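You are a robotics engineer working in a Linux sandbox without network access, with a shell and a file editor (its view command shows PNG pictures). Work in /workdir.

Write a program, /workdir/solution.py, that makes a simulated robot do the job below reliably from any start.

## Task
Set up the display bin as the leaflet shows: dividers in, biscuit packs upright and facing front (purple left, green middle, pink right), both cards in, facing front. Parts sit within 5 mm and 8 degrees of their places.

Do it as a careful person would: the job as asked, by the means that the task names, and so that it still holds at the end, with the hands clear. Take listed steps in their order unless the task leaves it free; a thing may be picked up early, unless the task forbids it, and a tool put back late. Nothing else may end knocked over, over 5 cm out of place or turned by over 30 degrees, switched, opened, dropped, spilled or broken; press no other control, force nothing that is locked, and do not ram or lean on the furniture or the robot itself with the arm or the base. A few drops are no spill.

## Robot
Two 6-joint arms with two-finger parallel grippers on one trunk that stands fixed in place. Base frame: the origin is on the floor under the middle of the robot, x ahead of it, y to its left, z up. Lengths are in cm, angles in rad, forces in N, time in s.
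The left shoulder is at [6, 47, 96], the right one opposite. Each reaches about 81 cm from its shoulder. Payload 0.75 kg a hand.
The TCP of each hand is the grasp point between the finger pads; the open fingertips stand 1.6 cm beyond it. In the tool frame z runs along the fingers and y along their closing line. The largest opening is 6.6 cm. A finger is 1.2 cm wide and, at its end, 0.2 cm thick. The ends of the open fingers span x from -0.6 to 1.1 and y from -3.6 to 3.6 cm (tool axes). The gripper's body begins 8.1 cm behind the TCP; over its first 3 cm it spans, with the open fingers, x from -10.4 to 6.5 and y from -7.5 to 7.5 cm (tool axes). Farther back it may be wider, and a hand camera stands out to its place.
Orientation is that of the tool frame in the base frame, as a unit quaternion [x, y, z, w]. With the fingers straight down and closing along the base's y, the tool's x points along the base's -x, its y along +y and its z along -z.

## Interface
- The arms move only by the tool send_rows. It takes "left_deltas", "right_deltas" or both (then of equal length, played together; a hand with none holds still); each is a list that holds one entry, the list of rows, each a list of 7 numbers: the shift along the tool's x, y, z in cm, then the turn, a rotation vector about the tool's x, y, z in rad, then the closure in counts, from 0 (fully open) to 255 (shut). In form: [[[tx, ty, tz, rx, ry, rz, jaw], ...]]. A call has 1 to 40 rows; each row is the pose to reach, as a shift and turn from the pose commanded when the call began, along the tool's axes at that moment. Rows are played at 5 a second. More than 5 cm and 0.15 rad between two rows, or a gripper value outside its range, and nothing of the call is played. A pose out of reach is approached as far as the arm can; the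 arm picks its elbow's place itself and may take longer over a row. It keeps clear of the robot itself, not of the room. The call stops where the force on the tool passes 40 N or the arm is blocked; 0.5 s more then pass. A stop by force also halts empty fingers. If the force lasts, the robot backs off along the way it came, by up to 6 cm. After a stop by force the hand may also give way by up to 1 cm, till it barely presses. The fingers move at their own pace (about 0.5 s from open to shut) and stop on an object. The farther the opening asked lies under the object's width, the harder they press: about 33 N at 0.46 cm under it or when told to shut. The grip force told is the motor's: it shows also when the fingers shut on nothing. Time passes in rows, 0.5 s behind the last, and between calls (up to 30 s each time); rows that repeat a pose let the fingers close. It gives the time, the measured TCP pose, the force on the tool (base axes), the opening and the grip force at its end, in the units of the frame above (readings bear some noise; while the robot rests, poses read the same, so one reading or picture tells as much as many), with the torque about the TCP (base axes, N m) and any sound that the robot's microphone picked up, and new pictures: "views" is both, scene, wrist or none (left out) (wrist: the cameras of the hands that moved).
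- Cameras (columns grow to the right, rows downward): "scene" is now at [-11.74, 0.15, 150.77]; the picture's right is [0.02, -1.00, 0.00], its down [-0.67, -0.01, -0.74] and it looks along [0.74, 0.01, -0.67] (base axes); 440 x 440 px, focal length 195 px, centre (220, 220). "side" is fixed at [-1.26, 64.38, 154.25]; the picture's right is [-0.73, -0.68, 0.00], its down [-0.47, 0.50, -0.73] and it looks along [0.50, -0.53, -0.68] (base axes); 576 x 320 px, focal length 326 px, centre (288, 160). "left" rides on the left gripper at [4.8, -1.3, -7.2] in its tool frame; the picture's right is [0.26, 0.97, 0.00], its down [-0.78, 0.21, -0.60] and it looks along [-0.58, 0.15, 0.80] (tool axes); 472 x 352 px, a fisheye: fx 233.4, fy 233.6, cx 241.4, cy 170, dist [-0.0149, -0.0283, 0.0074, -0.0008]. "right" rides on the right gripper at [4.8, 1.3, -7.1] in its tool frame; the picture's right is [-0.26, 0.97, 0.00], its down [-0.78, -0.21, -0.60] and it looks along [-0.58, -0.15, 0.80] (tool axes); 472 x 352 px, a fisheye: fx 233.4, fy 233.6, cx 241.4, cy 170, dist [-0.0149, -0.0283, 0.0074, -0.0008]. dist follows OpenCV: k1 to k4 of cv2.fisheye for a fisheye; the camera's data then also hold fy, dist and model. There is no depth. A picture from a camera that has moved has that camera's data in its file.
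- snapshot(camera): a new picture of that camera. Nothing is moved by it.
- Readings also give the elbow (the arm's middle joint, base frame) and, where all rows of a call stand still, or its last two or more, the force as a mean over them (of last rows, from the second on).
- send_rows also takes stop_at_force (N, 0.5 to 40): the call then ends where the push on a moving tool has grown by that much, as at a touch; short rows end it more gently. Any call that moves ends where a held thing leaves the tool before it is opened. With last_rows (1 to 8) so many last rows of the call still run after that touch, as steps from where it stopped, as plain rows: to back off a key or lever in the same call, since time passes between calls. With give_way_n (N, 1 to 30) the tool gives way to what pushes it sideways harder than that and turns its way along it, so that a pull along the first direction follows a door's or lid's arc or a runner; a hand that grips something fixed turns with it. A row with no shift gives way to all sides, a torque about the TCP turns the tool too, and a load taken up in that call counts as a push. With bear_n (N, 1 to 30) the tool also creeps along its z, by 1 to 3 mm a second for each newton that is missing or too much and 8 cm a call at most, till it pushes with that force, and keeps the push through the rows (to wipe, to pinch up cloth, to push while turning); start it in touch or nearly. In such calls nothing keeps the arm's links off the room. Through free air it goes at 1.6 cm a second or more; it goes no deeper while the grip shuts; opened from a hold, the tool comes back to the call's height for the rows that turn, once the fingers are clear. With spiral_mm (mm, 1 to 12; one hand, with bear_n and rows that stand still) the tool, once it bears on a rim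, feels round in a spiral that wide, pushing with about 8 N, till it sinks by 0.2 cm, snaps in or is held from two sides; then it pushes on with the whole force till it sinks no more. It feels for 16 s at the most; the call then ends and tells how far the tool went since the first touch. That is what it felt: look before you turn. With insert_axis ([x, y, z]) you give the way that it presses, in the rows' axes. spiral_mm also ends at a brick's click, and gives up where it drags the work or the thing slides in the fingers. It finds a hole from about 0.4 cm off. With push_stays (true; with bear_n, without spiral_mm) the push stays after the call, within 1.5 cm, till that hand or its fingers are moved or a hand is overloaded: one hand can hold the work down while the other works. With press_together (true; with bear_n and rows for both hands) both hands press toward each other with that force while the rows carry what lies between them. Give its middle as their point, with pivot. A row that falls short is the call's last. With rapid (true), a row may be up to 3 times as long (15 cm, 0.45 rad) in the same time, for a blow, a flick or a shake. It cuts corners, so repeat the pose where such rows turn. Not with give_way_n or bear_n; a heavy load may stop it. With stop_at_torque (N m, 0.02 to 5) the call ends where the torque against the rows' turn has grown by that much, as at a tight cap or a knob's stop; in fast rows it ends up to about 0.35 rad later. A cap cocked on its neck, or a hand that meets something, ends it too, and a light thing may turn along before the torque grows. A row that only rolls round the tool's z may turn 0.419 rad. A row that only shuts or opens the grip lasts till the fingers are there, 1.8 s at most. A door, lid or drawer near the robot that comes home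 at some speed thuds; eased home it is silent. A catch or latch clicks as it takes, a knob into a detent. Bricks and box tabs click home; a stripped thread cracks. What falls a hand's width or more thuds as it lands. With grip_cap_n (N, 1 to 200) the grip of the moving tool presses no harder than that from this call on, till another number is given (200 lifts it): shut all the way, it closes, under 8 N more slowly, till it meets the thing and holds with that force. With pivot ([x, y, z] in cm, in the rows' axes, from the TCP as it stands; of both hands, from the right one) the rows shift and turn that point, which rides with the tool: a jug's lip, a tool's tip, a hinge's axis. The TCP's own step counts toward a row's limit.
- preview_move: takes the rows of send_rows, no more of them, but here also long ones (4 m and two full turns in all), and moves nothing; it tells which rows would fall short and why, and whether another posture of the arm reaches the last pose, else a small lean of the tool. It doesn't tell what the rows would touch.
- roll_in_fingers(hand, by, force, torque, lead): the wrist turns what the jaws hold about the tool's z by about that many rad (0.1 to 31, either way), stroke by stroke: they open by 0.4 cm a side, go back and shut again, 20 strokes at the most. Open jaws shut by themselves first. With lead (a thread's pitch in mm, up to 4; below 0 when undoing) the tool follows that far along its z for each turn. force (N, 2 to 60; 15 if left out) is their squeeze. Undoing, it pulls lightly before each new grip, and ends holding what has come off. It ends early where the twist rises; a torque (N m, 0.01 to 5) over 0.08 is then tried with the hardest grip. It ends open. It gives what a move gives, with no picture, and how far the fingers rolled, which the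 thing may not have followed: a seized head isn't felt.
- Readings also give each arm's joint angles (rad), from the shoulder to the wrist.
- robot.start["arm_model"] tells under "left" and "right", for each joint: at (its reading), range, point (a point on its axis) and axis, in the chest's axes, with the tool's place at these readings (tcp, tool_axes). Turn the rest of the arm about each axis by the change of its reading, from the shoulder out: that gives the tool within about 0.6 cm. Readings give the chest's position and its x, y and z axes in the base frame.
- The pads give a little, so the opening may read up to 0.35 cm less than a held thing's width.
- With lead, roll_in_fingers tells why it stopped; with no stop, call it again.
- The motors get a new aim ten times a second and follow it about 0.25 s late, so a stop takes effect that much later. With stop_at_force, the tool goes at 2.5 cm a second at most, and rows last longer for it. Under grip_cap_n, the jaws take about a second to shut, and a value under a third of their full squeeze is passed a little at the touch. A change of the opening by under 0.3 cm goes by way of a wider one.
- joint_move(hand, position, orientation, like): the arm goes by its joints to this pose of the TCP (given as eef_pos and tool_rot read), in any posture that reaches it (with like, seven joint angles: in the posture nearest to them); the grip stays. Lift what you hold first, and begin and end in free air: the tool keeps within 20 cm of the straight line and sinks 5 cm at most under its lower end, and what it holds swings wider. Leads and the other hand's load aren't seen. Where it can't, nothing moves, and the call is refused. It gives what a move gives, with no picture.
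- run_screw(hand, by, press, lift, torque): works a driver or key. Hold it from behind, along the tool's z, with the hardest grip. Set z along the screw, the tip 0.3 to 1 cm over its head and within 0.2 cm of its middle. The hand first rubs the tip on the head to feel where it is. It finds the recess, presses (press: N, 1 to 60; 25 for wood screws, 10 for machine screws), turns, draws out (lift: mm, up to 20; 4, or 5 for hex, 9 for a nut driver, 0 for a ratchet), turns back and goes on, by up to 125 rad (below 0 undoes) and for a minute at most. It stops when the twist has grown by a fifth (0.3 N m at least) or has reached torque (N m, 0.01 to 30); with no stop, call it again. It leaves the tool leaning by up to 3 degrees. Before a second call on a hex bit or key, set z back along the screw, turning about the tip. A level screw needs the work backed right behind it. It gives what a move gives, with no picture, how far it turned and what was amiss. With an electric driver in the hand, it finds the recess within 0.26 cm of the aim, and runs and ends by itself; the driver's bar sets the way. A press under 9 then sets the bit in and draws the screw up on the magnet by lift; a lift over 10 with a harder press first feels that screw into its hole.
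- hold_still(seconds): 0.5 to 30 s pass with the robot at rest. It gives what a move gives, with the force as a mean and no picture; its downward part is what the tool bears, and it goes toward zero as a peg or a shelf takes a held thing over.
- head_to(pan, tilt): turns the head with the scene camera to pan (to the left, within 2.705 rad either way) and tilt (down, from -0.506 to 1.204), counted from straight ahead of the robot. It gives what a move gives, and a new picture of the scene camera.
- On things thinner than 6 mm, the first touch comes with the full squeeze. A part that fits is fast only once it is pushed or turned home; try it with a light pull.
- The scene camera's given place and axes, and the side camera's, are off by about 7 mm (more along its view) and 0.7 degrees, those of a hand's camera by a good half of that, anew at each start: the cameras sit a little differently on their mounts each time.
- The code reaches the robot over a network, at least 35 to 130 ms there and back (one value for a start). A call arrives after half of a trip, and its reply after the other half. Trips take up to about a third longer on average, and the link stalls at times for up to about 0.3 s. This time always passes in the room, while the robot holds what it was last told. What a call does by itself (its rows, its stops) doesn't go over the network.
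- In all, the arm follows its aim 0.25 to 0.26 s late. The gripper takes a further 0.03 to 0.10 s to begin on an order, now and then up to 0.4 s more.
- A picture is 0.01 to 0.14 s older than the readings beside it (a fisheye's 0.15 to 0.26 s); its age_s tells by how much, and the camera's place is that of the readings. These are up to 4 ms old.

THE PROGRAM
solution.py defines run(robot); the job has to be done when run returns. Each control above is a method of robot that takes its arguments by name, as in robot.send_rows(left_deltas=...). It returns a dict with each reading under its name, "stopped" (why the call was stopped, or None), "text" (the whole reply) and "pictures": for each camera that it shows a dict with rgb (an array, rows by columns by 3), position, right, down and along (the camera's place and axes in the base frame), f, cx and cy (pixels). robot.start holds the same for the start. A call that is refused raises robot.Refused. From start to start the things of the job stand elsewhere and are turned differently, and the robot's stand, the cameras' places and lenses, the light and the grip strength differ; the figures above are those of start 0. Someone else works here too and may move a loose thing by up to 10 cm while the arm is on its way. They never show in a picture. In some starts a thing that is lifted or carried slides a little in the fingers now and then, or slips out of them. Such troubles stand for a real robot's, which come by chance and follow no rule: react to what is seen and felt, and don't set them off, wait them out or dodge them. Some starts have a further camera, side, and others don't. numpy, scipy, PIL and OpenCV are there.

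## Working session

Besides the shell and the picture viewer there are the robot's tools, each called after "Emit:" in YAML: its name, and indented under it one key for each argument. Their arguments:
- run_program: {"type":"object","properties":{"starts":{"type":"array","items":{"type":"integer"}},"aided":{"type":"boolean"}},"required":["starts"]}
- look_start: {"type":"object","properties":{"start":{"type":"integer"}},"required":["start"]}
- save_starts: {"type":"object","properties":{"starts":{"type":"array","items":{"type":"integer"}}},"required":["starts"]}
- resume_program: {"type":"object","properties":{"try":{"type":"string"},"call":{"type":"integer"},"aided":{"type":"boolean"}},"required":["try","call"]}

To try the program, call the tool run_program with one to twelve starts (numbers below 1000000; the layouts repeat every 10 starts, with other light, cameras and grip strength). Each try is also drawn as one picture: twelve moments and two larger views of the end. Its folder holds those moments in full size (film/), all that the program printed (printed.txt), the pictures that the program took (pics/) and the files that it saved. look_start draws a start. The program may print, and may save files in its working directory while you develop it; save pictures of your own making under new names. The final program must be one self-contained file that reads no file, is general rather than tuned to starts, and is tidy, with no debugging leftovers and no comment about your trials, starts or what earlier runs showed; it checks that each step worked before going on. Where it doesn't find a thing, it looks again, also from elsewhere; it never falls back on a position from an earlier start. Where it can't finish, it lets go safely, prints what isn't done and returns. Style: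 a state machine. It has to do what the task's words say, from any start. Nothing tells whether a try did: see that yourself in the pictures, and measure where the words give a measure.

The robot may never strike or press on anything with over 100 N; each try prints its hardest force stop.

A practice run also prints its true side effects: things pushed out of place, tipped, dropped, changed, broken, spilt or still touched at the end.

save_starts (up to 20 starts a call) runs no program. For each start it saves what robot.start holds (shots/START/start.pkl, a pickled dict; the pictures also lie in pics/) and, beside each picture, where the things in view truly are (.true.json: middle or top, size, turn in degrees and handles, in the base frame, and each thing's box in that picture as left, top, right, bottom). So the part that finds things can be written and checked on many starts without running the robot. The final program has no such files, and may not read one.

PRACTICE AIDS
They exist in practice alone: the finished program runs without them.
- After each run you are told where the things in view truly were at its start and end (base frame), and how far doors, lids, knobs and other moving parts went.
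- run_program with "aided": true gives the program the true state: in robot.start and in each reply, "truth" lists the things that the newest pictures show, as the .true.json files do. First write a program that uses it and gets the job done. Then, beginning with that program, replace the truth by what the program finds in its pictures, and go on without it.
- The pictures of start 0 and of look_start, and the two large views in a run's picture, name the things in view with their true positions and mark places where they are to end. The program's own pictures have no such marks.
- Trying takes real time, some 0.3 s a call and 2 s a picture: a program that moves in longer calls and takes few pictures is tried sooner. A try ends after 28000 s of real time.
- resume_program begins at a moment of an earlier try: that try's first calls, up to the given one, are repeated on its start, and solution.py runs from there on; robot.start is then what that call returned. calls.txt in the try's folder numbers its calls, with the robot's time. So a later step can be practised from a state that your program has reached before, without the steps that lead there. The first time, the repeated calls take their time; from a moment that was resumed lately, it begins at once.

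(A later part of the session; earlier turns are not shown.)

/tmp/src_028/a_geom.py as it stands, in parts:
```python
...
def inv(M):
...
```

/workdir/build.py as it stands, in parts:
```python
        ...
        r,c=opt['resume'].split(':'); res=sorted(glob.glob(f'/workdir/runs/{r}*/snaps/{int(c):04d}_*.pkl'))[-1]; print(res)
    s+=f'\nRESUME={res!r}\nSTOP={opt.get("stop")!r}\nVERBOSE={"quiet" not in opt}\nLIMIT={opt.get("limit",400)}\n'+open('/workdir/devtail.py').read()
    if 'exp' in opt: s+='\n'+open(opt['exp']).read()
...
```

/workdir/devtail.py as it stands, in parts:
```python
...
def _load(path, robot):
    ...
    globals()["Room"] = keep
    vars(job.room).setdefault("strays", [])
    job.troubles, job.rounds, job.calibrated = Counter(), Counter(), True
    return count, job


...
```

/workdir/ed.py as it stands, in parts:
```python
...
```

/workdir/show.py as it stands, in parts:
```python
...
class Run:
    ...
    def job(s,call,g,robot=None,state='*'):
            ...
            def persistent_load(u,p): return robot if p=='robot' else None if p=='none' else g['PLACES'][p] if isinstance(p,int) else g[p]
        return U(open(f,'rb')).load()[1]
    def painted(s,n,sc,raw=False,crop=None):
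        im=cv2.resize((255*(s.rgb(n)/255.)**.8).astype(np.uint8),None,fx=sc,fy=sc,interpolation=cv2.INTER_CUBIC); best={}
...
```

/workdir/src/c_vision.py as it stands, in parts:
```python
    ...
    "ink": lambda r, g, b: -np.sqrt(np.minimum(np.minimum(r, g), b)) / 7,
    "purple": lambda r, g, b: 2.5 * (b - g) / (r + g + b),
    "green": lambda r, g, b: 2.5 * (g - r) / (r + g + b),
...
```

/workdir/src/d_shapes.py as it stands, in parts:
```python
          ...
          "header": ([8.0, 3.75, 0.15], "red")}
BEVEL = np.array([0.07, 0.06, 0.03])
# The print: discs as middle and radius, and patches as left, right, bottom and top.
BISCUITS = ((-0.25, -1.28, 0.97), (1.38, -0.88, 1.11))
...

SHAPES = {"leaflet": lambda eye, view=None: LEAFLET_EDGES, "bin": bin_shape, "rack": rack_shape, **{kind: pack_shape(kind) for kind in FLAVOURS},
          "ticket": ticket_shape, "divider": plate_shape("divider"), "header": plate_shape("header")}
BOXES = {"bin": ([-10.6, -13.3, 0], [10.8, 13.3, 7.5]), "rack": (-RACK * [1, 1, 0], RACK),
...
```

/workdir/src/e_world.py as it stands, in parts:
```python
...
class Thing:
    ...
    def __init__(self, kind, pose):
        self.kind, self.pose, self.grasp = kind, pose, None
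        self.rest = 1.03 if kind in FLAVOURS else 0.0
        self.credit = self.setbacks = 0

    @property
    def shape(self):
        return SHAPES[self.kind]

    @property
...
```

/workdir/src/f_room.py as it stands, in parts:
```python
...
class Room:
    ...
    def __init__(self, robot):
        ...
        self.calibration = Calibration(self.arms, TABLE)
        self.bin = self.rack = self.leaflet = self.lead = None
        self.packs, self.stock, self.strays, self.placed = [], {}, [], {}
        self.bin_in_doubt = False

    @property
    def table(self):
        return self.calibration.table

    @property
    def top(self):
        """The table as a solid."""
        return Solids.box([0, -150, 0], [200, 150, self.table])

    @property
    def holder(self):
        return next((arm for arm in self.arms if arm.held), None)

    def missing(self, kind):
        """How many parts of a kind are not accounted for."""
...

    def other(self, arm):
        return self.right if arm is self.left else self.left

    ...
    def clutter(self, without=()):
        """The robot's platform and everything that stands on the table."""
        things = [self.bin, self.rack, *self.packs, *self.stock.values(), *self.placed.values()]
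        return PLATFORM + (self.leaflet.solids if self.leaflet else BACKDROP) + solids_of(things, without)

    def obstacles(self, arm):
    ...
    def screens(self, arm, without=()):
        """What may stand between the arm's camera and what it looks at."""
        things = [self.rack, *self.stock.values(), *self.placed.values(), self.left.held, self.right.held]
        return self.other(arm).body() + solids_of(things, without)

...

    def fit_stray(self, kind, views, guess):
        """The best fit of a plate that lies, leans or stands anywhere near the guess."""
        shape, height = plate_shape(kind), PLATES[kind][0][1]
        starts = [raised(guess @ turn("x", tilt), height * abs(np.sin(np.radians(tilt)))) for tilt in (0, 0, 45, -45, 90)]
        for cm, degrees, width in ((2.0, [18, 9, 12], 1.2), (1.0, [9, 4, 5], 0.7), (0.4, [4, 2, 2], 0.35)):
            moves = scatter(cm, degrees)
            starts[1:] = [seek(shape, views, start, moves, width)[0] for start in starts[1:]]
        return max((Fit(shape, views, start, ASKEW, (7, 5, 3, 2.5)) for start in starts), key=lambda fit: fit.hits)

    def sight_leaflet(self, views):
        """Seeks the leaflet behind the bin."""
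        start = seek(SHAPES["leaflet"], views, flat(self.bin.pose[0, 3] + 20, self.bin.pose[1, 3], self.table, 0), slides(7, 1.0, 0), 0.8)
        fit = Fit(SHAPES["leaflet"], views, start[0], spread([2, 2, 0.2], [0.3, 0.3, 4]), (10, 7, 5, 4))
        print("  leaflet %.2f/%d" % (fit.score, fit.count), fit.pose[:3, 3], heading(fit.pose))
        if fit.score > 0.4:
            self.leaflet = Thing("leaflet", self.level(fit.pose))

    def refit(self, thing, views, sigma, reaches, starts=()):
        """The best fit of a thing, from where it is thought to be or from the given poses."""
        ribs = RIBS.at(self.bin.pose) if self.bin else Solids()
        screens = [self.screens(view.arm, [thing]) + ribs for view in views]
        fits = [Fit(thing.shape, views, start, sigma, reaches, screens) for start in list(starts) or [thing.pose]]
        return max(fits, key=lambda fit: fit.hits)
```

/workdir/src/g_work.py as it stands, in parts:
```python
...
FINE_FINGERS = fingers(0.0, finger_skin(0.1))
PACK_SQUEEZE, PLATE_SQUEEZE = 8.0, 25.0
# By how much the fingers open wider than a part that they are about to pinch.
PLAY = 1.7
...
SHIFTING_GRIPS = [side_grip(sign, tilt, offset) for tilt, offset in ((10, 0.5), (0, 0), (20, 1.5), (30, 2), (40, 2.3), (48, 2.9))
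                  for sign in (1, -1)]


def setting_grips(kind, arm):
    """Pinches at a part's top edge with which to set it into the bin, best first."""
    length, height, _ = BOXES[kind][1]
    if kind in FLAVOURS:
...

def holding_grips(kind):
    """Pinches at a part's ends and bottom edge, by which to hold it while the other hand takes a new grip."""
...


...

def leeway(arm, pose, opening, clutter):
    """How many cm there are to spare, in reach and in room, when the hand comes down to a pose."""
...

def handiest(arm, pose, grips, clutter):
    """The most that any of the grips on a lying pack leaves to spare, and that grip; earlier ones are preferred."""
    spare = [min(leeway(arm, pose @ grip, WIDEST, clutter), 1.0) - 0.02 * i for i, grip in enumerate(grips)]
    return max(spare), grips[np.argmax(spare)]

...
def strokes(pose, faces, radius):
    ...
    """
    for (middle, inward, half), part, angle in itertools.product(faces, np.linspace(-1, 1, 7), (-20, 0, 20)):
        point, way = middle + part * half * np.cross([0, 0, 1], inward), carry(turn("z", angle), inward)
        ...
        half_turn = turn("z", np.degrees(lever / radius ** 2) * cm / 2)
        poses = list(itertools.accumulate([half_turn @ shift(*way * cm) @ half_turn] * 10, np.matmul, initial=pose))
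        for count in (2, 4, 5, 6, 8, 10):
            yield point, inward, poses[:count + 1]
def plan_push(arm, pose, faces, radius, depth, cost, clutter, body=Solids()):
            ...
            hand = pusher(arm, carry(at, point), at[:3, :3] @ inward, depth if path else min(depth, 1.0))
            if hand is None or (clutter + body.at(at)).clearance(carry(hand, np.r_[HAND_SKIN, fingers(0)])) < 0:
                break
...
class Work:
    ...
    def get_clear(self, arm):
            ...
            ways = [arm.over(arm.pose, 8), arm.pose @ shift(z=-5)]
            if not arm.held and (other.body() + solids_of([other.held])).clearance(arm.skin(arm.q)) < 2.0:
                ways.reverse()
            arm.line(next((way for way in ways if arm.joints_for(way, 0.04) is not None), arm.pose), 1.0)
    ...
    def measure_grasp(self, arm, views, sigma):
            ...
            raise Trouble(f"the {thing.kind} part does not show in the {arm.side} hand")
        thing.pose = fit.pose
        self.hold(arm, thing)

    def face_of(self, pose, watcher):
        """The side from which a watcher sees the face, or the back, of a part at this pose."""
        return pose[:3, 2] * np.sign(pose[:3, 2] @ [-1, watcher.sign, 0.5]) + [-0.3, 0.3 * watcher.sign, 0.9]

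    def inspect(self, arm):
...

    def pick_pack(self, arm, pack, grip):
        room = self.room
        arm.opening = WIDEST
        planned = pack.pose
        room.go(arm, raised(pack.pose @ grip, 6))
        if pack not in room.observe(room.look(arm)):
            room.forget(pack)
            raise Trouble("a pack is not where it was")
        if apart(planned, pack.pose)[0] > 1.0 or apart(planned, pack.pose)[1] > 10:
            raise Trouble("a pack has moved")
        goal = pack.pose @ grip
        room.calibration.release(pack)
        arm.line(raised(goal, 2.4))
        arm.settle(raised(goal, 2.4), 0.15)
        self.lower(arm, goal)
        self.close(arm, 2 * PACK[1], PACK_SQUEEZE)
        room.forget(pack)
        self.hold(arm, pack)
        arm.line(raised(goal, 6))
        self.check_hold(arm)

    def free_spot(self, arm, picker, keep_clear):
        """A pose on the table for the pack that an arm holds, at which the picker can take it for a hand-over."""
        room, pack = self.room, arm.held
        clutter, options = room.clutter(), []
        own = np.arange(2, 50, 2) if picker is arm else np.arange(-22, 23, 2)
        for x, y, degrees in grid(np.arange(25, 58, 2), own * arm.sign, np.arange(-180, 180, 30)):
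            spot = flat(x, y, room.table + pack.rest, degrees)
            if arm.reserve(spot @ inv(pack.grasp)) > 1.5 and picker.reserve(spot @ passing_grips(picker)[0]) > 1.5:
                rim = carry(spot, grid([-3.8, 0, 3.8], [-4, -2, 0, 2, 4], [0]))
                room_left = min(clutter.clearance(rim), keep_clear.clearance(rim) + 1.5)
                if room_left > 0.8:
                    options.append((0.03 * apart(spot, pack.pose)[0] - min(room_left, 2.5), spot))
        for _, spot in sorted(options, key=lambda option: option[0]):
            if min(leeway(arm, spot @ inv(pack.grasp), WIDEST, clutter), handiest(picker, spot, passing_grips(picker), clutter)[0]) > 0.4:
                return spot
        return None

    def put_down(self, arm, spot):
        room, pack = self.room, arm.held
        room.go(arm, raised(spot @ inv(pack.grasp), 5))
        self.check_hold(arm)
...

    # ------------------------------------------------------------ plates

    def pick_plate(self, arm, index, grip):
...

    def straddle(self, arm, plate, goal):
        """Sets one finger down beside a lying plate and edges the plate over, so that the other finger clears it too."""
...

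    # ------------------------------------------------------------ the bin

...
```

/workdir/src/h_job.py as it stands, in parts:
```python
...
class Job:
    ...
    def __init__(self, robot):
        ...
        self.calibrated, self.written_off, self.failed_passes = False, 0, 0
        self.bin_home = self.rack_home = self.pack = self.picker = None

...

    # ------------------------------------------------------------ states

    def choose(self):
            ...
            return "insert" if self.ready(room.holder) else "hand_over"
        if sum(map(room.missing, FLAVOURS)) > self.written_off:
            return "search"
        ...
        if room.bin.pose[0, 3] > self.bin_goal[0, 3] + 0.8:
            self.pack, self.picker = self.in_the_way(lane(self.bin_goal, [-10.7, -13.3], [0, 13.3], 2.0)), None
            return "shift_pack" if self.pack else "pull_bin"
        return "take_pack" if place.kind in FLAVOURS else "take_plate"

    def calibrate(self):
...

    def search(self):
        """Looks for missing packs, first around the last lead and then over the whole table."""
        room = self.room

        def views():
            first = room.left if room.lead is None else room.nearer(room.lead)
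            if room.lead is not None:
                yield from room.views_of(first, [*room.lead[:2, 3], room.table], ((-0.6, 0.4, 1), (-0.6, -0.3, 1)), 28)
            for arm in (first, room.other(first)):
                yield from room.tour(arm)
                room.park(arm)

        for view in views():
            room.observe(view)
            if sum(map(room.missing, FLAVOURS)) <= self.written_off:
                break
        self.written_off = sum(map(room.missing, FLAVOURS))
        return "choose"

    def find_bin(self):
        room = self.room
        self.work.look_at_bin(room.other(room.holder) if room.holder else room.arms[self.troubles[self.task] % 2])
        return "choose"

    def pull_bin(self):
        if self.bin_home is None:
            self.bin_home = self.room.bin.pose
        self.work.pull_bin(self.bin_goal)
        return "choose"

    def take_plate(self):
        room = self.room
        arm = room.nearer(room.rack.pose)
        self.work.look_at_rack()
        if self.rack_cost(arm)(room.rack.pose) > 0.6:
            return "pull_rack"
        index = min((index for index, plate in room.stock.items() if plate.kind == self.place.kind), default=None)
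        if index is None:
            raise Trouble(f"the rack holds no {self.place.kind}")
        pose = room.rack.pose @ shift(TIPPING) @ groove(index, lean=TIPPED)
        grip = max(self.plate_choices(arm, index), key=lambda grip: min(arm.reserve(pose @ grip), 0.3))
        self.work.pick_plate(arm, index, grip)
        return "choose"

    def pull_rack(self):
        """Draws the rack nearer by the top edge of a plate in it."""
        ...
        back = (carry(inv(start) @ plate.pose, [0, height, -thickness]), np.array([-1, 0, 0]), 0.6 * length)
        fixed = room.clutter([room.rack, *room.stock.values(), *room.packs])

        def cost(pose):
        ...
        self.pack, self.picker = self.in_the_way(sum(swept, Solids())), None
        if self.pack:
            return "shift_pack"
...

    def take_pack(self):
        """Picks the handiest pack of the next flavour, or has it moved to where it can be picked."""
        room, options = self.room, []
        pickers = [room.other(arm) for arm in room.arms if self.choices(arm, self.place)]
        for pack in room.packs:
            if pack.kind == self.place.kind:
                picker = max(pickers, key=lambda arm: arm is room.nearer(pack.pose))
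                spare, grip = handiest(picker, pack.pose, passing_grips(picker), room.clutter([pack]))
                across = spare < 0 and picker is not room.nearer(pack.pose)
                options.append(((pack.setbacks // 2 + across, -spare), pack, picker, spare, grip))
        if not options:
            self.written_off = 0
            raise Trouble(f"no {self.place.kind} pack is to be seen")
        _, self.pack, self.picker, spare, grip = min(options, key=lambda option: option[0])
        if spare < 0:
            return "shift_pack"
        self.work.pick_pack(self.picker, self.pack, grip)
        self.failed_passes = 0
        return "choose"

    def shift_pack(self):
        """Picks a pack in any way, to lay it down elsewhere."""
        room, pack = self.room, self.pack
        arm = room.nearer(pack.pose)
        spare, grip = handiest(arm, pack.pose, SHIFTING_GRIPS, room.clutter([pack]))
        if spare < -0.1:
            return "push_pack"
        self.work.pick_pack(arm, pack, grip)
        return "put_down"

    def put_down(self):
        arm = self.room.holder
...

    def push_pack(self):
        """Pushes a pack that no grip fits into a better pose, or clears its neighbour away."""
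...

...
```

Emit:
resume_program:
  try: "027_start21"
  call: 152

```text
start 21: the program ran to its end; ended at 371 s after 70 calls; force stops 1, the hardest at 46 N; side effects: w divider0 is still touched; picture: runs/029_start21/film.png
truly, at the start (base frame, cm): bin divider middle [67.9, -32.4, 77.6], turned -123.0 degrees; bin divider middle [70.4, -34.1, 77.6], turned -123.0 degrees; price ticket middle [65.2, -30.7, 77.0], turned -123.0 degrees; header card middle [72.9, -35.7, 78.2], turned -123.0 degrees; blueberry biscuit pack middle [55.1, -47.0, 75.0], turned -82.0 degrees; blueberry biscuit pack middle [34.3, 18.8, 75.0], turned -81.0 degrees; blueberry biscuit pack middle [71.6, 33.0, 75.0], turned -87.0 degrees; blueberry biscuit pack middle [45.0, -34.0, 75.0], turned -91.0 degrees; blueberry biscuit pack middle [47.4, 20.5, 75.0], turned -112.0 degrees; matcha biscuit pack middle [52.6, -35.3, 75.0], turned -89.0 degrees; matcha biscuit pack middle [54.2, 33.6, 75.0], turned -107.0 degrees; matcha biscuit pack middle [36.6, -45.2, 75.0], turned -77.0 degrees; matcha biscuit pack middle [52.5, 45.2, 75.0], turned -88.0 degrees; matcha biscuit pack middle [62.2, 46.1, 75.0], turned -97.0 degrees; strawberry biscuit pack middle [37.1, 31.9, 75.0], turned -68.0 degrees; strawberry biscuit pack middle [33.7, -16.0, 75.0], turned -52.0 degrees
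truly, at the end (base frame, cm): bin divider middle [23.9, 0.3, 79.1], turned -177.0 degrees; bin divider middle [70.4, -34.1, 77.6], turned -123.0 degrees; price ticket middle [26.4, -22.4, 74.1], turned -89.0 degrees; header card middle [72.9, -35.7, 78.2], turned -123.0 degrees; blueberry biscuit pack middle [55.1, -47.0, 75.0], turned -82.0 degrees; blueberry biscuit pack middle [29.0, 22.2, 75.0], turned 180.0 degrees; blueberry biscuit pack middle [71.6, 33.0, 75.0], turned -87.0 degrees; blueberry biscuit pack middle [45.0, -34.0, 75.0], turned -91.0 degrees; blueberry biscuit pack middle [47.4, 20.5, 75.0], turned -112.0 degrees; matcha biscuit pack middle [52.6, -35.3, 75.0], turned -89.0 degrees; matcha biscuit pack middle [54.2, 33.6, 75.0], turned -107.0 degrees; matcha biscuit pack middle [36.6, -45.2, 75.0], turned -77.0 degrees; matcha biscuit pack middle [52.5, 45.2, 75.0], turned -88.0 degrees; matcha biscuit pack middle [62.2, 46.1, 75.0], turned -97.0 degrees; strawberry biscuit pack middle [37.1, 31.9, 75.0], turned -68.0 degrees; strawberry biscuit pack middle [34.2, -22.2, 75.0], turned 179.0 degrees
  table 74.03 offsets [array([-0.5, -0.1,  0.2,  1.4, -0.8,  0.6]), array([ 0.5,  0.1,  0.2, -1.5, -0.9, -4.4])]
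   bin [41.86  0.54] 3.6
   rack [ 69.05 -33.11] -32.4
   15 packs: pu 71.7 32.9 -87 c2; pi 64.6 19.5 -115 c2; pi 37.2 31.8 -68 c2; gr 62.3 46.0 -97 c2; gr 54.3 33.6 -107 c2; gr 52.6 45.1 -88 c2; pi 38.9 46.9 -88 c2; pu 47.6 20.5 -112 c2; pi 55.0 -25.6 -92 c2; pu 45.2 -33.9 -91 c2; gr 52.8 -35.2 -89 c2; gr 36.8 -45.1 -77 c2; pu 55.3 -46.9 -82 c2; pi 32.9 -22.2 -180 c2; pu 29.1 22.1 180 c2
  rack 0.98/48 [ 0.8  1.7 -0.  -0.  -0.   0.8]
  plate 0 0.96/55 [-0.8  0.1 -0.7 -0.4  0.  -0. ]
  plate 1 0.93/54 [-0.8 -0.1 -2.5 -5.4 -0.1 -0.1]
  plate 2 0.96/47 [-0.4 -0.1 -2.4 -5.8  0.1 -0.1]
  plate 3 0.85/44 [-7.6 -0.2 -3.1 -5.8 -0.1 -0. ]
drop ticket 27 -22 reserve 1.9
  rack 0.95/55 [-2.4  0.2 -0.1 -0.  -0.  -0.1]
  plate 1 0.88/58 [-0.1 -0.1 -2.8 -5.1  0.   0. ]
  plate 2 0.98/53 [ 0.1 -0.  -2.5 -5.7  0.1  0. ]
  plate 3 0.84/42 [-7.2 -0.2 -3.2 -5.9 -0.   0.1]
drop divider 25 0 reserve 1.9
ticket 0.91/100 [ 26.51 -22.29  74.49] 91.8016092006567 [ 0.04 -0.06  1.  ]
spare -1.4 0.50/50 [ 0.89 -1.13  0.08 -0.   -0.    0.09]
at [-2.52 -2.11 -1.93  0.41 -0.72  0.32]
width 4.88 33.0
lifted 4.88 33.3
divider 0.32/176 [23.48 -1.52 78.39] 21.282403252186572 [-0.41  0.09  0.91]
spare 0.7 0.11/64 [ 2.73  2.06 -0.01  0.   -0.   -2.3 ]
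  [call 222] stopped in row 5 (right hand): the force on the tool passed its limit at 46 N (the readings are from after the stop); the commanded pose is now the measured one []
    ~~~~~~~~^^^^^^^^^^^^
  File "solution.py", line 373, in line
    self.lines([pose], step)
    ~~~~~~~~~~^^^^^^^^^^^^^^
  File "solution.py", line 370, in lines
    raise Trouble(f"the {self.side} hand was stopped")
<run_path>.Trouble: the right hand was stopped

  table 74.04 offsets [array([-0.5, -0.1,  0.2,  1.4, -0.8,  0.6]), array([ 0.5,  0.1,  0.2, -1.5, -0.9, -4.4])]
   bin [41.86  0.54] 3.6
   rack [ 69.05 -33.08] -32.5
   15 packs: pu 71.7 32.9 -87 c2; pi 64.6 19.5 -115 c2; pi 37.2 31.8 -68 c2; gr 62.3 46.0 -97 c2; gr 54.3 33.6 -107 c2; gr 52.6 45.1 -88 c2; pi 38.9 46.9 -88 c2; pu 47.6 20.5 -112 c2; pi 55.0 -25.6 -92 c2; pu 45.2 -33.9 -91 c2; gr 52.8 -35.2 -89 c2; gr 36.8 -45.1 -77 c2; pu 55.3 -46.9 -82 c2; pi 32.9 -22.2 -180 c2; pu 29.1 22.1 180 c2
calls 222 pictures 10 robot time 370.7 real 80 cpu 7
```

```bash
cd /workdir; python show.py 029_start21 a 3 0.9 185-222 raw
```

```text
[187, 190, 194, 201, 204, 212, 215, 220]
```

View /workdir/v/a.png

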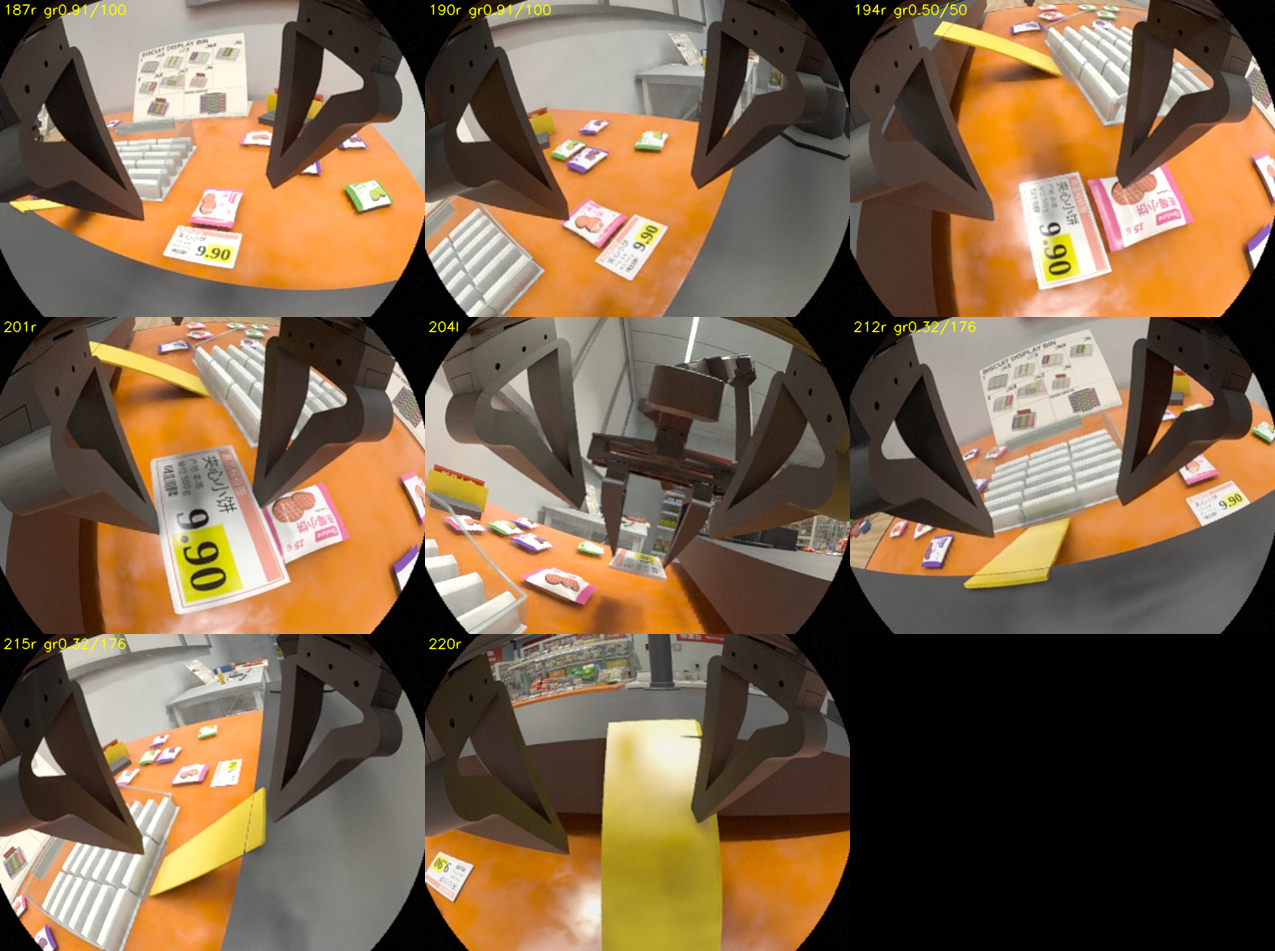

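```bash
cd /workdir
python - <<'E'
from ed import *
# ---- kinds, shapes
sub('c','''    "purple": lambda''','''    "orange": lambda r, g, b: 1.5 * (r - b) / (r + g + b),
    "purple": lambda''')
sub('d','''BEVEL = np.array([0.07, 0.06, 0.03])
''','''CARDS, BEVEL = ("ticket", "header"), np.array([0.07, 0.06, 0.03])
''')
sub('d','''SHAPES = {"leaflet": lambda eye, view=None: LEAFLET_EDGES, "bin": bin_shape, "rack": rack_shape, **{kind: pack_shape(kind) for kind in FLAVOURS},
''','''# The brink, a side edge of the table, has x along it and y inward.
BRINK_EDGES = Edges.line([-20, 0, 0], [20, 0, 0], 50, [0, 1, 0], "orange")

SHAPES = {"leaflet": lambda eye, view=None: LEAFLET_EDGES, "brink": lambda eye, view=None: BRINK_EDGES,
          "bin": bin_shape, "rack": rack_shape, **{kind: pack_shape(kind) for kind in FLAVOURS},
''')
# ---- things
sub('e','''        self.rest = 1.03 if kind in FLAVOURS else 0.0
        self.credit = self.setbacks = 0

    @property
    def shape(self):
        return SHAPES[self.kind]
''','''        self.rest = 1.03 if kind in FLAVOURS else 0.15 if kind in PLATES else 0.0
        self.credit = self.setbacks = 0
        self.way_round_known = True

    @property
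    def shape(self):
        return SHAPES[self.kind] if self.way_round_known else plate_shape(self.kind)
''')
# ---- room
sub('f','''        self.bin = self.rack = self.leaflet = self.lead = None
''','''        self.bin = self.rack = self.leaflet = self.brink = self.lead = None
''')
sub('f','''        return Solids.box([0, -150, 0], [200, 150, self.table])
''','''        if self.brink is None:
            return Solids.box([0, -150, 0], [200, 150, self.table])
        return Solids.box([-150, 0, -self.table], [150, 200, 0]).at(self.brink)
''')
between('f','    def missing(self, kind):','    def other(self','''    @property
    def parts(self):
        """All parts that no hand holds."""
        return [*self.packs, *self.stock.values(), *self.strays, *self.placed.values()]

    @property
    def missing(self):
        """The kinds of the parts that are not accounted for."""
        known = Counter(thing.kind for thing in [*self.parts, self.left.held, self.right.held] if thing)
        return list((Counter(place.kind for place in PLACES) - known).elements())

''')
sub('f','''        things = [self.bin, self.rack, *self.packs, *self.stock.values(), *self.placed.values()]
        return PLATFORM + (self.leaflet.solids if self.leaflet else BACKDROP) + solids_of(things, without)
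''','''        backdrop = self.leaflet.solids if self.leaflet else BACKDROP
        return PLATFORM + backdrop + solids_of([self.bin, self.rack, *self.parts], without)
''')
sub('f','''        things = [self.rack, *self.stock.values(), *self.placed.values(), self.left.held''','''        things = [self.rack, *self.stock.values(), *self.strays, *self.placed.values(), self.left.held''')
between('f','    def fit_stray(self','    def sight_leaflet','''    def fit_stray(self, kind, views, guess):
        """The best fit of a plate that lies, leans or stands anywhere near the guess."""
        shape, starts = plate_shape(kind), [guess]
        for pitch, roll in ((0, 0), (0, 45), (0, -45), (0, 90), (28, 0), (-28, 0)):
            start = self.level(guess) @ turn("y", pitch) @ turn("x", roll)
            starts.append(raised(start, np.abs(start[2, :3]) @ PLATES[kind][0] + 0.7))
        for cm, degrees, width in ((2.5, [18, 10, 14], 1.4), (1.2, [10, 5, 7], 0.9), (0.6, [6, 3, 3], 0.6), (0.3, [3, 1.5, 1.5], 0.3)):
            moves = scatter(cm, degrees)
            starts[1:] = [seek(shape, views, start, moves, width)[0] for start in starts[1:]]
        return max((Fit(shape, views, start, ASKEW, (7, 5, 3, 2.5)) for start in starts), key=lambda fit: fit.hits)

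    def blank_lookalikes(self, view, kind):
        alike = [thing for thing in self.parts if thing.kind == kind]
        for thing in alike + [self.bin] * (kind == "ticket"):
            view.blank(carry(thing.pose, thing.skin))

    def spot_strays(self, view, kind):
        """Rough poses of what looks like a fallen plate."""
        self.blank_lookalikes(view, kind)
        spots = [spot for spot in spot_plate(view, kind, self.table) if self.leaflet is None
                 or not self.leaflet.solids.hide(spot[None, :3, 3], view.eye)[0]]
        fits = [self.fit_stray(kind, [view], spot) for spot in spots[:3]]
        return [fit.pose for fit in fits if fit.score > (0.75 if kind == "ticket" else 0.4) and fit.hits > 25]

    def find_stray(self, kind, guess):
        """Looks closely for a fallen plate, and adds it to what is known. Returns whether it showed."""
        arm, views = self.nearer(guess), []
        for view in self.views_of(arm, guess[:3, 3], ((-0.6, 0.55, 1), (-0.3, -0.6, 1), (-1, 0, 0.8)), 27):
            self.observe(view)
            self.blank_lookalikes(view, kind)
            views.append(view)
            fit = self.fit_stray(kind, views, guess) if len(views) > 1 else None
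            if fit: print("  stray %.2f/%d" % (fit.score, fit.count), fit.pose[:3, 3], "%.0f" % heading(fit.pose), fit.pose[2, :3], fit.sigma.round(2))
            if fit and fit.score > 0.62 and fit.hits > 50:
                break
        else:
            return False
        plate = Thing(kind, fit.pose)
        if carry(plate.pose, plate.skin)[:, 2].max() < self.table + 1.3:
            start = raised(self.level(fit.pose), plate.rest)
            plate.pose = Fit(plate_shape(kind), views, start, spread([1, 1, 0.01], [0.05, 0.05, 5]), (6, 4, 3)).pose
        plate.way_round_known = kind not in CARDS
        for view in views:
            self.read_card(plate, view)
        self.strays.append(plate)
        return True

    def read_card(self, card, view):
        """Finds from its print which way round a card is, if that is not known; its back is plain."""
        if card.way_round_known:
            return
        ways = [card.pose @ way for way in WAYS_ROUND]
        alike = [likeness(view, card.kind, way, self.screens(view.arm, [card])) for way in ways]
        print("  alike", np.round(alike, 2))
        if max(alike) > 0.4:
            card.pose, card.way_round_known = ways[np.argmax(alike)], True
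        elif carry(inv(card.pose), view.eye)[2] > 0:
            card.pose = ways[-1]

    def find_brink(self, arm):
        """Looks for the table's edge on an arm's side."""
        guess = flat(45, 60 * arm.sign, self.table, 90 + 90 * arm.sign)
        views = list(self.views_of(arm, guess[:3, 3], ((-0.5, -0.5, 1), (-0.2, -0.2, 1)), 30))
        start = seek(SHAPES["brink"], views, guess, slides(14, 1.0, 6), 0.8)[0]
        fit = Fit(SHAPES["brink"], views, start, spread([0.1, 2, 0.01], [0.05, 0.05, 4]), (10, 7, 5, 3))
        print("  brink %.2f/%d" % (fit.score, fit.count), fit.pose[:3, 3], heading(fit.pose))
        if fit.score < 0.5:
            raise Trouble("the table's edge does not show")
        self.brink = self.level(fit.pose)

''')
# ---- work
sub('g','''PACK_SQUEEZE, PLATE_SQUEEZE = 8.0, 25.0
''','''PACK_SQUEEZE, PLATE_SQUEEZE, EDGE_SQUEEZE = 8.0, 25.0, 6.0
''')
sub('g','''                  for sign in (1, -1)]


def setting_grips''','''                  for sign in (1, -1)]
# Only the stiff dividers are taken by their edges; a card would buckle.
EDGE_GRIPS = [side_grip(sign, tilt, offset, 0.3) for offset in (0, 2) for tilt in (5, 20, 35) for sign in (1, -1)]


def setting_grips''')
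sub('g','''def holding_grips(kind):''','''def stray_grips(plate):
    """All ways to take a fallen plate, in the frame that it lies in; better ones first."""
    length, height, _ = plate.half
    sides = ((0, height, length), (180, height, length), (90, length, height), (-90, length, height))
    pinches = [turn("z", edge) @ top_grip(sign, tilt, along * span, extent - depth)
               for depth, along, tilt in grid((1.9, 1.2), (0, 0.5, -0.5), (15, 35, -15)) for edge, extent, span in sides for sign in (1, -1)]
    return pinches[:72] + ([] if plate.kind in CARDS else EDGE_GRIPS) + pinches[72:]


def holding_grips(kind):''')
sub('g','''    """The most that any of the grips on a lying pack leaves to spare, and that grip; earlier ones are preferred."""
    spare = [min(leeway(arm, pose @ grip, WIDEST, clutter), 1.0) - 0.02 * i for i, grip in enumerate(grips)]
''','''    """The most that any of the grips on a lying part leaves to spare, and that grip; earlier ones are preferred."""
    spare = [min(leeway(arm, pose @ grip, opening_for(grip), clutter), 1.0) - i * min(0.02, 0.4 / len(grips))
             for i, grip in enumerate(grips)]
''')
sub('g','''def leeway(arm''','''def opening_for(grip):
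    """How wide the fingers open to take a lying pack or a fallen plate."""
    return WIDEST if abs(grip[2, 1]) < 0.7 else 0.3 + PLAY


def leeway(arm''')
sub('g','''    for (middle, inward, half), part, angle in itertools.product(faces''','''    level = flat(*pose[:3, 3], heading(pose))
    for (middle, inward, half), part, angle in itertools.product(faces''')
sub('g','''        poses = list(itertools.accumulate([half_turn @ shift(*way * cm) @ half_turn] * 10, np.matmul, initial=pose))
''','''        move = level @ half_turn @ shift(*way * cm) @ half_turn @ inv(level)
        poses = list(itertools.accumulate([move] * 10, lambda at, step: step @ at, initial=pose))
''')
sub('g','''.clearance(carry(hand, np.r_[HAND_SKIN, fingers(0)])) < 0:''','''.clearance(carry(hand, np.r_[HAND_SKIN, fingers(0)])) < -0.2:''')
sub('g','''            if not arm.held and (other.body() + solids_of([other.held])).clearance(arm.skin(arm.q)) < 2.0:
''','''            near_other = (other.body() + solids_of([other.held])).clearance(arm.skin(arm.q)) < 2.0
            if not arm.held and (near_other or arm.pose[2, 2] > -0.4):
''')
sub('g','''        thing.pose = fit.pose
        self.hold(arm, thing)

    def face_of''','''        thing.pose = fit.pose
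        room.read_card(thing, views[0])
        self.hold(arm, thing)
        if apart(fit.pose, thing.pose)[1] > 90:
            raise Trouble(f"the {thing.kind} card is the other way round")

    def face_of''')
between('g','''    def pick_pack(self''','''    def free_spot''','''    def pick_pack(self, arm, pack, grip):
        room, planned = self.room, pack.lying
        arm.opening = WIDEST
        room.go(arm, raised(planned @ grip, 6))
        if pack not in room.observe(room.look(arm)):
            room.forget(pack)
            raise Trouble("a pack is not where it was")
        goal, above = pack.lying @ grip, pack.lying @ shift(z=2.4) @ grip
        cm, degrees = apart(planned, pack.lying)
        if cm > 1.5 or degrees > 25 or leeway(arm, goal, WIDEST, room.clutter([pack]) + room.top) < -0.6:
            raise Trouble("a pack has moved")
        room.calibration.release(pack)
        arm.line(above)
        arm.settle(above, 0.15)
        self.lower(arm, goal)
        self.close(arm, 2 * PACK[1], PACK_SQUEEZE)
        room.forget(pack)
        self.hold(arm, pack)
        arm.line(raised(goal, 6))
        self.check_hold(arm)

''')
between('g','''    def free_spot''','''    def put_down''','''    def free_spot(self, arm, picker, keep_clear):
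        """A pose on the table for the pack that an arm holds, at which the picker can take it for a hand-over."""
        room, pack = self.room, arm.held
        clutter, options = room.clutter(), []
        flip = turn("x", 0 if pack.grasp[2, 2] < 0 else 180)
        grip = flip @ inv(pack.grasp)
        own = np.arange(2, 50, 2) if picker is arm else np.arange(-22, 23, 2)
        for x, y, degrees in grid(np.arange(25, 58, 2), own * arm.sign, np.arange(-180, 180, 30)):
            spot = flat(x, y, room.table + pack.rest, degrees)
            if arm.reserve(spot @ grip) > 1.5 and picker.reserve(spot @ passing_grips(picker)[0]) > 1.5:
                rim = carry(spot, grid([-3.8, 0, 3.8], [-4, -2, 0, 2, 4], [0]))
                room_left = min(clutter.clearance(rim), keep_clear.clearance(rim) + 1.5)
                if room_left > 0.8:
                    options.append((0.03 * apart(spot, pack.pose)[0] - min(room_left, 2.5), spot))
        for _, spot in sorted(options, key=lambda option: option[0]):
            if min(leeway(arm, spot @ grip, WIDEST, clutter), handiest(picker, spot, passing_grips(picker), clutter)[0]) > 0.4:
                return spot @ flip
        return None

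''')
between('g','''    def straddle''','''    # ------------------------------------------------------------ the bin''','''    def straddle(self, arm, goal, spare):
        """Sets one finger down beside a lying plate and edges the plate over, so that the other finger clears it too."""
        tip = shift(*TIP + [0, WIDEST / 2, 0])
        rolled = tip @ turn("x", 6) @ inv(tip)
        start, end = goal @ shift(y=0.7 - spare), goal @ shift(y=-0.4 - spare)
        arm.line(start @ shift(z=-2.4) @ rolled)
        self.lower(arm, start @ rolled, 0.5)
        arm.lines([end @ rolled, end @ rolled, end, end, goal @ shift(y=-0.4)], 0.25)

    def pick_stray(self, arm, plate, grip):
        """Takes a fallen plate, by its faces or by its edges."""
        room, goal = self.room, plate.lying @ grip
        arm.opening = opening_for(grip)
        room.go(arm, arm.over(goal @ shift(z=-4), 1))
        room.strays.remove(plate)
        room.lead = plate.pose
        if arm.opening == WIDEST:
            self.straddle(arm, goal, WIDEST / 2 - plate.half[1])
            self.close(arm, 2 * plate.half[1] - 0.05, EDGE_SQUEEZE)
        else:
            arm.line(goal @ shift(z=-2.4))
            arm.settle(goal @ shift(z=-2.4), 0.2, tries=3)
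            arm.line(goal, 0.6)
            self.close(arm, 0.25, PLATE_SQUEEZE)
        plate.pose = arm.pose @ inv(grip) @ plate.flip
        self.hold(arm, plate)
        arm.lines([raised(goal, 2), arm.over(goal, 10)], 0.8)
        self.check_hold(arm)

''')
# ---- job
sub('h','''        self.bin_home = self.rack_home = self.pack = self.picker = None''','''        self.bin_home = self.rack_home = self.part = self.picker = None''')
s=open(path('h')).read().replace('self.pack,','self.part,').replace('self.pack ','self.part ').replace('self.pack:','self.part:').replace('self.pack.','self.part.').replace('self.pack\n','self.part\n'); open(path('h'),'w').write(s)
sub('h','''        if sum(map(room.missing, FLAVOURS)) > self.written_off:''','''        if len(room.missing) > self.written_off:''')
sub('h','''        return "take_pack" if place.kind in FLAVOURS else "take_plate"
''','''        self.part = next((plate for plate in room.strays if plate.kind == place.kind), None)
        return "take_pack" if place.kind in FLAVOURS else "take_stray" if self.part else "take_plate"
''')
between('h','''    def search(self):''','''    def find_bin''','''    def search(self):
        """Looks for missing parts: plates at the rack, and then anything around the last lead and over the whole table."""
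        room, tried = self.room, []

        def views():
            first = room.left if room.lead is None else room.nearer(room.lead)
            if room.lead is not None:
                yield from room.views_of(first, [*room.lead[:2, 3], room.table], ((-0.6, 0.4, 1), (-0.6, -0.3, 1)), 28)
            if set(room.missing) & set(PLATES):
                yield from room.views_of(room.nearer(room.rack.pose), room.rack.pose[:3, 3], ((-1, 0, 1), (-0.5, 0.6, 1)), 30)
            for arm in (first, room.other(first)):
                yield from room.tour(arm)
                room.park(arm)

        for view in views():
            room.observe(view)
            for kind in set(room.missing) & set(PLATES):
                for guess in room.spot_strays(view, kind):
                    if kind in room.missing and all(apart(guess, other)[0] > 3 for other in tried):
                        tried.append(guess)
                        room.find_stray(kind, guess)
            if len(room.missing) <= self.written_off:
                break
        self.written_off = len(room.missing)
        return "choose"

    def search_again(self):
        """Starts over in the search for the part that is needed now, having moved any pack that may hide it."""
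        self.written_off = 0
        self.troubles[self.task] += 2
        self.part, self.picker = next((pack for pack in self.room.packs if pack.pose[2, 3] > self.room.table + 1.4), None), None
        print(f"{self.task}: no such part is to be seen")
        return "shift_pack" if self.part else "choose"

''')
sub('h','''            raise Trouble(f"the rack holds no {self.place.kind}")
''','''            return "search_again"
''')
sub('h','''        self.work.look_at_rack()
        if self.rack_cost(arm)(room.rack.pose) > 0.6:
            return "pull_rack"
        index = min((index for index, plate in room.stock.items() if plate.kind == self.place.kind), default=None)
        if index is None:
            return "search_again"
''','''        index = min((index for index, plate in room.stock.items() if plate.kind == self.place.kind), default=None)
        if index is None:
            return "search_again"
        self.work.look_at_rack()
        if self.rack_cost(arm)(room.rack.pose) > 0.6:
            return "pull_rack"
''')
sub('h','''    def pull_rack(self):''','''    def take_stray(self):
        """Picks up a fallen plate, or has it pushed to where it can be picked up."""
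        room, plate = self.room, self.part
        clutter, grips = room.clutter([plate]) + room.top, stray_grips(plate)
        arm, (spare, grip) = max(((arm, handiest(arm, plate.lying, grips, clutter)) for arm in room.arms), key=lambda pair: pair[1][0])
        print("  spare %.2f" % spare, arm.side, next(i for i, g in enumerate(grips) if g is grip))
        if spare < -0.2:
            return "push_part"
        self.work.pick_stray(arm, plate, grip)
        self.failed_passes = 0
        return "choose"

    def pull_rack(self):''')
sub('h','''        fixed = room.clutter([room.rack, *room.stock.values(), *room.packs])
''','''        fixed = room.clutter([room.rack, *room.stock.values(), *room.packs]) + room.top
''')
between('h','''    def take_pack(self):''','''    def put_down(self)''','''    def take_pack(self):
        """Picks the handiest pack of the next flavour, or has it moved to where it can be picked."""
        room, options = self.room, []
        pickers = [room.other(arm) for arm in room.arms if self.choices(arm, self.place)]
        for pack in room.packs:
            if pack.kind == self.place.kind:
                picker = max(pickers, key=lambda arm: arm is room.nearer(pack.pose))
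                spare, grip = handiest(picker, pack.lying, passing_grips(picker), room.clutter([pack]) + room.top)
                across = spare < 0 and picker is not room.nearer(pack.pose)
                options.append(((pack.setbacks // 2 + across, -spare), pack, picker, spare, grip))
        if not options:
            return "search_again"
        _, self.part, self.picker, spare, grip = min(options, key=lambda option: option[0])
        if spare < 0 or room.cover(self.part):
            return "shift_pack"
        self.work.pick_pack(self.picker, self.part, grip)
        self.failed_passes = 0
        return "choose"

    def shift_pack(self):
        """Picks a pack, or the one that lies on it, in any way, to lay it down elsewhere."""
        room = self.room
        pack = self.part = room.cover(self.part) or self.part
        arm = room.nearer(pack.pose)
        spare, grip = handiest(arm, pack.lying, SHIFTING_GRIPS, room.clutter([pack]) + room.top)
        if spare < -0.1:
            return "push_part"
        self.work.pick_pack(arm, pack, grip)
        return "put_down"

''')
between('h','''    def push_pack(self):''','''    def hand_over(self)''','''    def push_part(self):
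        """Pushes a part that no grip fits into a better pose, or clears a pack next to it away."""
        room, part = self.room, self.part
        arm, clutter = room.nearer(part.pose), room.clutter([part])
        if part.kind in CARDS and (room.brink is None or room.nearer(room.brink) is not arm):
            room.find_brink(arm)
            return "choose"
        if self.work.nudge(arm, part, self.lying_cost(arm, part, clutter)):
            return "choose"
        near = [pack for pack in room.packs if pack is not part and apart(pack.pose, part.pose)[0] < part.half[0] + 10
                and handiest(room.nearer(pack.pose), pack.lying, SHIFTING_GRIPS, room.clutter([pack]))[0] >= -0.1]
        if not near:
            raise Trouble(f"a {part.kind} part lies where it cannot be got at")
        self.part, self.picker = min(near, key=lambda pack: apart(pack.pose, part.pose)[0]), None
        return "shift_pack"

''')
sub('h','''    # ------------------------------------------------------------ states
''','''    def lying_cost(self, arm, part, clutter):
        """Gives, for a pose of a lying part, how far it is from one in which it can be picked up.

        A card has to stick out over the table's edge with one end, so that it can be pinched.
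        """
        room, rim, length = self.room, part.skin, part.half[0]
        grips = passing_grips(arm)[:1] + SHIFTING_GRIPS[-6:] if part.kind in FLAVOURS else EDGE_GRIPS[:6]

        def cost(pose):
            overlap, far = -clutter.clearance(carry(pose, rim)), np.linalg.norm(pose[:2, 3] - arm.shoulder[:2])
            if part.kind in CARDS:
                inward, askew = (inv(room.brink) @ pose)[1, 3], abs(room.brink[:3, 0] @ pose[:3, 0])
                return (abs(inward - 0.35 * length) + 0.8 * length * askew ** 2 + 0.5 * max(0, abs(pose[0, 3] - 42) - 8)
                        + 20 * max(0, 1.1 - inward) + 3 * max(0, overlap + 0.1))
            outward = max(0, far - 72, abs(pose[1, 3] - room.bin.pose[1, 3]) - 49)
            return 2 * max(0, overlap) + 2 * outward - handiest(arm, pose, grips, clutter)[0]
        return cost

    # ------------------------------------------------------------ states
''')
sub('g','''    # ------------------------------------------------------------ plates
''','''    def nudge(self, arm, part, cost):
        """Gives a lying part the push that lowers its cost most, and finds it again. Returns whether there was such a push."""
        room, clutter = self.room, self.room.clutter([part]) + self.room.top
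        if part.kind in FLAVOURS:
            faces, radius, depth, body = box_faces(PACK, 0.1, 1.0), 2.2, 0.65, Solids.box(-CORE, CORE)
        else:
            faces, radius, depth, body = box_faces(part.half, 0.15, 1.0), 0.8 * np.hypot(*part.half[:2]), 0.45, Solids()
        path, poses = plan_push(arm, part.lying, faces, radius, depth, cost, clutter, body)
        if not path:
            return False
        room.calibration.release(part)
        self.push(arm, path)
        print("push from", part.pose[:2, 3], "%.0f" % heading(part.pose), "expect", poses[-1][:2, 3], "%.0f" % heading(poses[-1]))
        part.pose, part.credit = poses[-1] @ part.flip, 1
        if part.kind in FLAVOURS:
            room.observe(room.look_at(arm, part.pose[:3, 3], (-0.7, 0.1 * arm.sign, 1), 20))
        else:
            room.strays.remove(part)
            room.lead = part.pose
            room.find_stray(part.kind, part.pose)
        return True

    # ------------------------------------------------------------ plates
''')
sub('/workdir/devtail.py','''    vars(job.room).setdefault("strays", [])
''','''    vars(job.room).setdefault("strays", []); vars(job.room).setdefault("brink", None)
    for t in [*job.room.parts, job.room.bin, job.room.rack, job.room.leaflet, job.room.left.held, job.room.right.held]:
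        if t and not hasattr(t, "way_round_known"): t.way_round_known, t.rest = True, Thing(t.kind, None).rest
    if "pack" in vars(job): job.part = vars(job).pop("pack")
''')
sub('/workdir/show.py','''        return U(open(f,'rb')).load()[1]
''','''        job=U(open(f,'rb')).load()[1]
        vars(job.room).setdefault("strays", []); vars(job.room).setdefault("brink", None); vars(job).setdefault("failed_passes", 0)
        for t in [*job.room.parts, job.room.bin, job.room.rack, job.room.leaflet, job.room.left.held, job.room.right.held]:
            if t and not hasattr(t, "way_round_known"): t.way_round_known, t.rest = True, g['Thing'](t.kind, None).rest
        if "pack" in vars(job): job.part = vars(job).pop("pack")
        return job
''')
E
grep -n "self.pack\b\|missing(" src/*.py; cat plan.py; cat > t35.py <<'E'
from tr import *
import time
r=Run('029_start21'); job=r.job(222,g); room=job.room
V={n:r.view(n,g,getattr(room,r.views[n]['side'])) for n in r.views if n>185}
for n in (187,190,194,212,215):
    t=time.time(); print(n,[[(P[:3,3].round(1).tolist(),round(heading(P))) for P in room.spot_strays(V[n],k)] for k in ('ticket','divider')],'%.1fs'%(time.time()-t)); V[n].refresh()
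G=room.spot_strays(V[212],'divider')[0]
f=room.fit_stray('divider',[V[212],V[215]],G); print('%.2f/%d'%(f.score,f.count),f.pose[:3,3],heading(f.pose),f.pose[2,:3])
r=Run('028_start21')
for n,kind,side,C in r.log['backs']:
    V=r.view(n,g); V.pose=np.eye(4); print(kind,side,np.round([likeness(V,kind,C@W) for W in WAYS_ROUND],2))
E
python t35.py
```

```text
src/f_room.py:63:    def missing(self):
"""planning-level dry run: ideal vision and physics. plan.py layout[:seed] ..."""
from devtools import *
from fake import Fake
import time, collections
g={}; load_src(g); globals().update({k:v for k,v in g.items() if k[0]!='_'})
L=pickle.load(open('/workdir/layouts.pkl','rb'))
LEAF={0:(70.6,1),2:(71.8,2),5:(72.5,-1),9:(73.1,-5.3)}
def ideal():
    Arm.command=lambda s,q,w:s.read_pose(q)
    Room.look=lambda s,a:None
    Room.observe=lambda s,v:[s.bin,*s.packs]
    Room.sight_rack=lambda s,v,cm:True
    Room.sight_display=lambda s,v,cm:s.bin.pose
    class F: score=1;count=50;hits=50
    def refit(s,t,*a,**k): f=F(); f.pose=t.pose; return f
    Room.refit=refit
    def fit(shape,views,guess,*a,**k): f=F(); f.pose=guess; return f
    g['Fit']=fit
    Room.sight_plate=lambda s,i,v:True
    Work.fits=lambda s,a,w:True
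    g['print']=lambda *a:None if str(a[0]).startswith(('  ','placed','push from')) else print('   ',*a)
def setup(n,seed=None):
    l=L[n]; job=Job(Fake(n)); room=job.room; job.calibrated=True; rng=np.random.default_rng(seed)
    for a in room.arms: a.error=np.zeros_like(a.error); a.error[3:6]=rng.uniform(-1.2,1.2,3)*(seed is not None)
    room.bin=Thing('bin',flat(*l['bin'][:2,3],74,heading(l['bin']))); room.rack=Thing('rack',flat(*l['rack'][0][:2],74,l['rack'][1]))
    room.stock={i:Thing(k,room.rack.pose@groove(i)) for i,k in enumerate(STOCK)}
    room.leaflet=Thing('leaflet',flat(*LEAF.get(n,(71.5,l['bin'][1,3]+2)),74,0))
    room.packs=[Thing(k,flat(*p[:2,3],75.03,heading(p))) for k,p in l['packs']]
    if len(room.packs)<15: room.packs.append(Thing('pink',flat(50,-21,75.03,-85)))
    if seed is not None:
        for p in rng.choice(room.packs,3,False):
            for _ in range(100):
                a=rng.uniform(0,6.28); d=rng.uniform(4,10); P=shift(d*np.cos(a),d*np.sin(a))@p.pose@turn('z',rng.uniform(-180,180))
                if room.clutter([p]).clearance(carry(P,p.skin))>.3 and abs(P[1,3]-l['bin'][1,3])<53 and np.hypot(P[0,3]-6,abs(P[1,3])-47)<73 and P[0,3]>25: p.pose=P; break
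    for a in room.arms: room.park(a)
    return job
if __name__=='__main__':
    ideal()
    for arg in sys.argv[1:]:
        n,*seed=map(int,arg.split(':')); job=setup(n,*seed); t=time.time(); C=collections.Counter(); T=collections.Counter()
        while job.state:
            s=job.state; t1=time.time(); job.step(); C[s]+=1; T[s]=max(T[s],time.time()-t1)
            if s=='put_down' and job.picker and job.pack.pose[1,3]*job.picker.sign<0: print('    across',job.pack.pose[:2,3],heading(job.pack.pose))
        print(arg,'undone',job.undone,{k:C[k] for k in('shift_pack','push_pack','pull_rack','return_rack','recover')},'%.0fs'%(time.time()-t),'slowest',[(k,round(v,1)) for k,v in T.most_common(2)])
187 [[([31.3, -23.1, 76.9], -175), ([37.9, -45.9, 74.5], 177), ([26.2, -22.4, 74.9], 90)], []] 1.5s
190 [[([26.2, -21.8, 75.1], 91), ([36.2, -44.7, 75.4], 131), ([42.5, -32.5, 76.6], 117)], []] 1.2s
194 [[([26.6, -22.2, 74.7], 90)], []] 1.1s
212 [[([26.3, -22.0, 74.9], 91), ([26.2, -22.0, 74.9], 91), ([31.3, 25.3, 73.4], 18)], []] 1.5s
215 [[([25.7, -20.5, 75.5], 92)], [([25.6, -5.6, 72.9], 8)]] 1.3sTraceback (most recent call last):
  File "/workdir/t35.py", line 7, in <module>
    G=room.spot_strays(V[212],'divider')[0]
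      ~~~~~~~~~~~~~~~~~~~~~~~~~~~~~~~~~~^^^
IndexError: list index out of range
```

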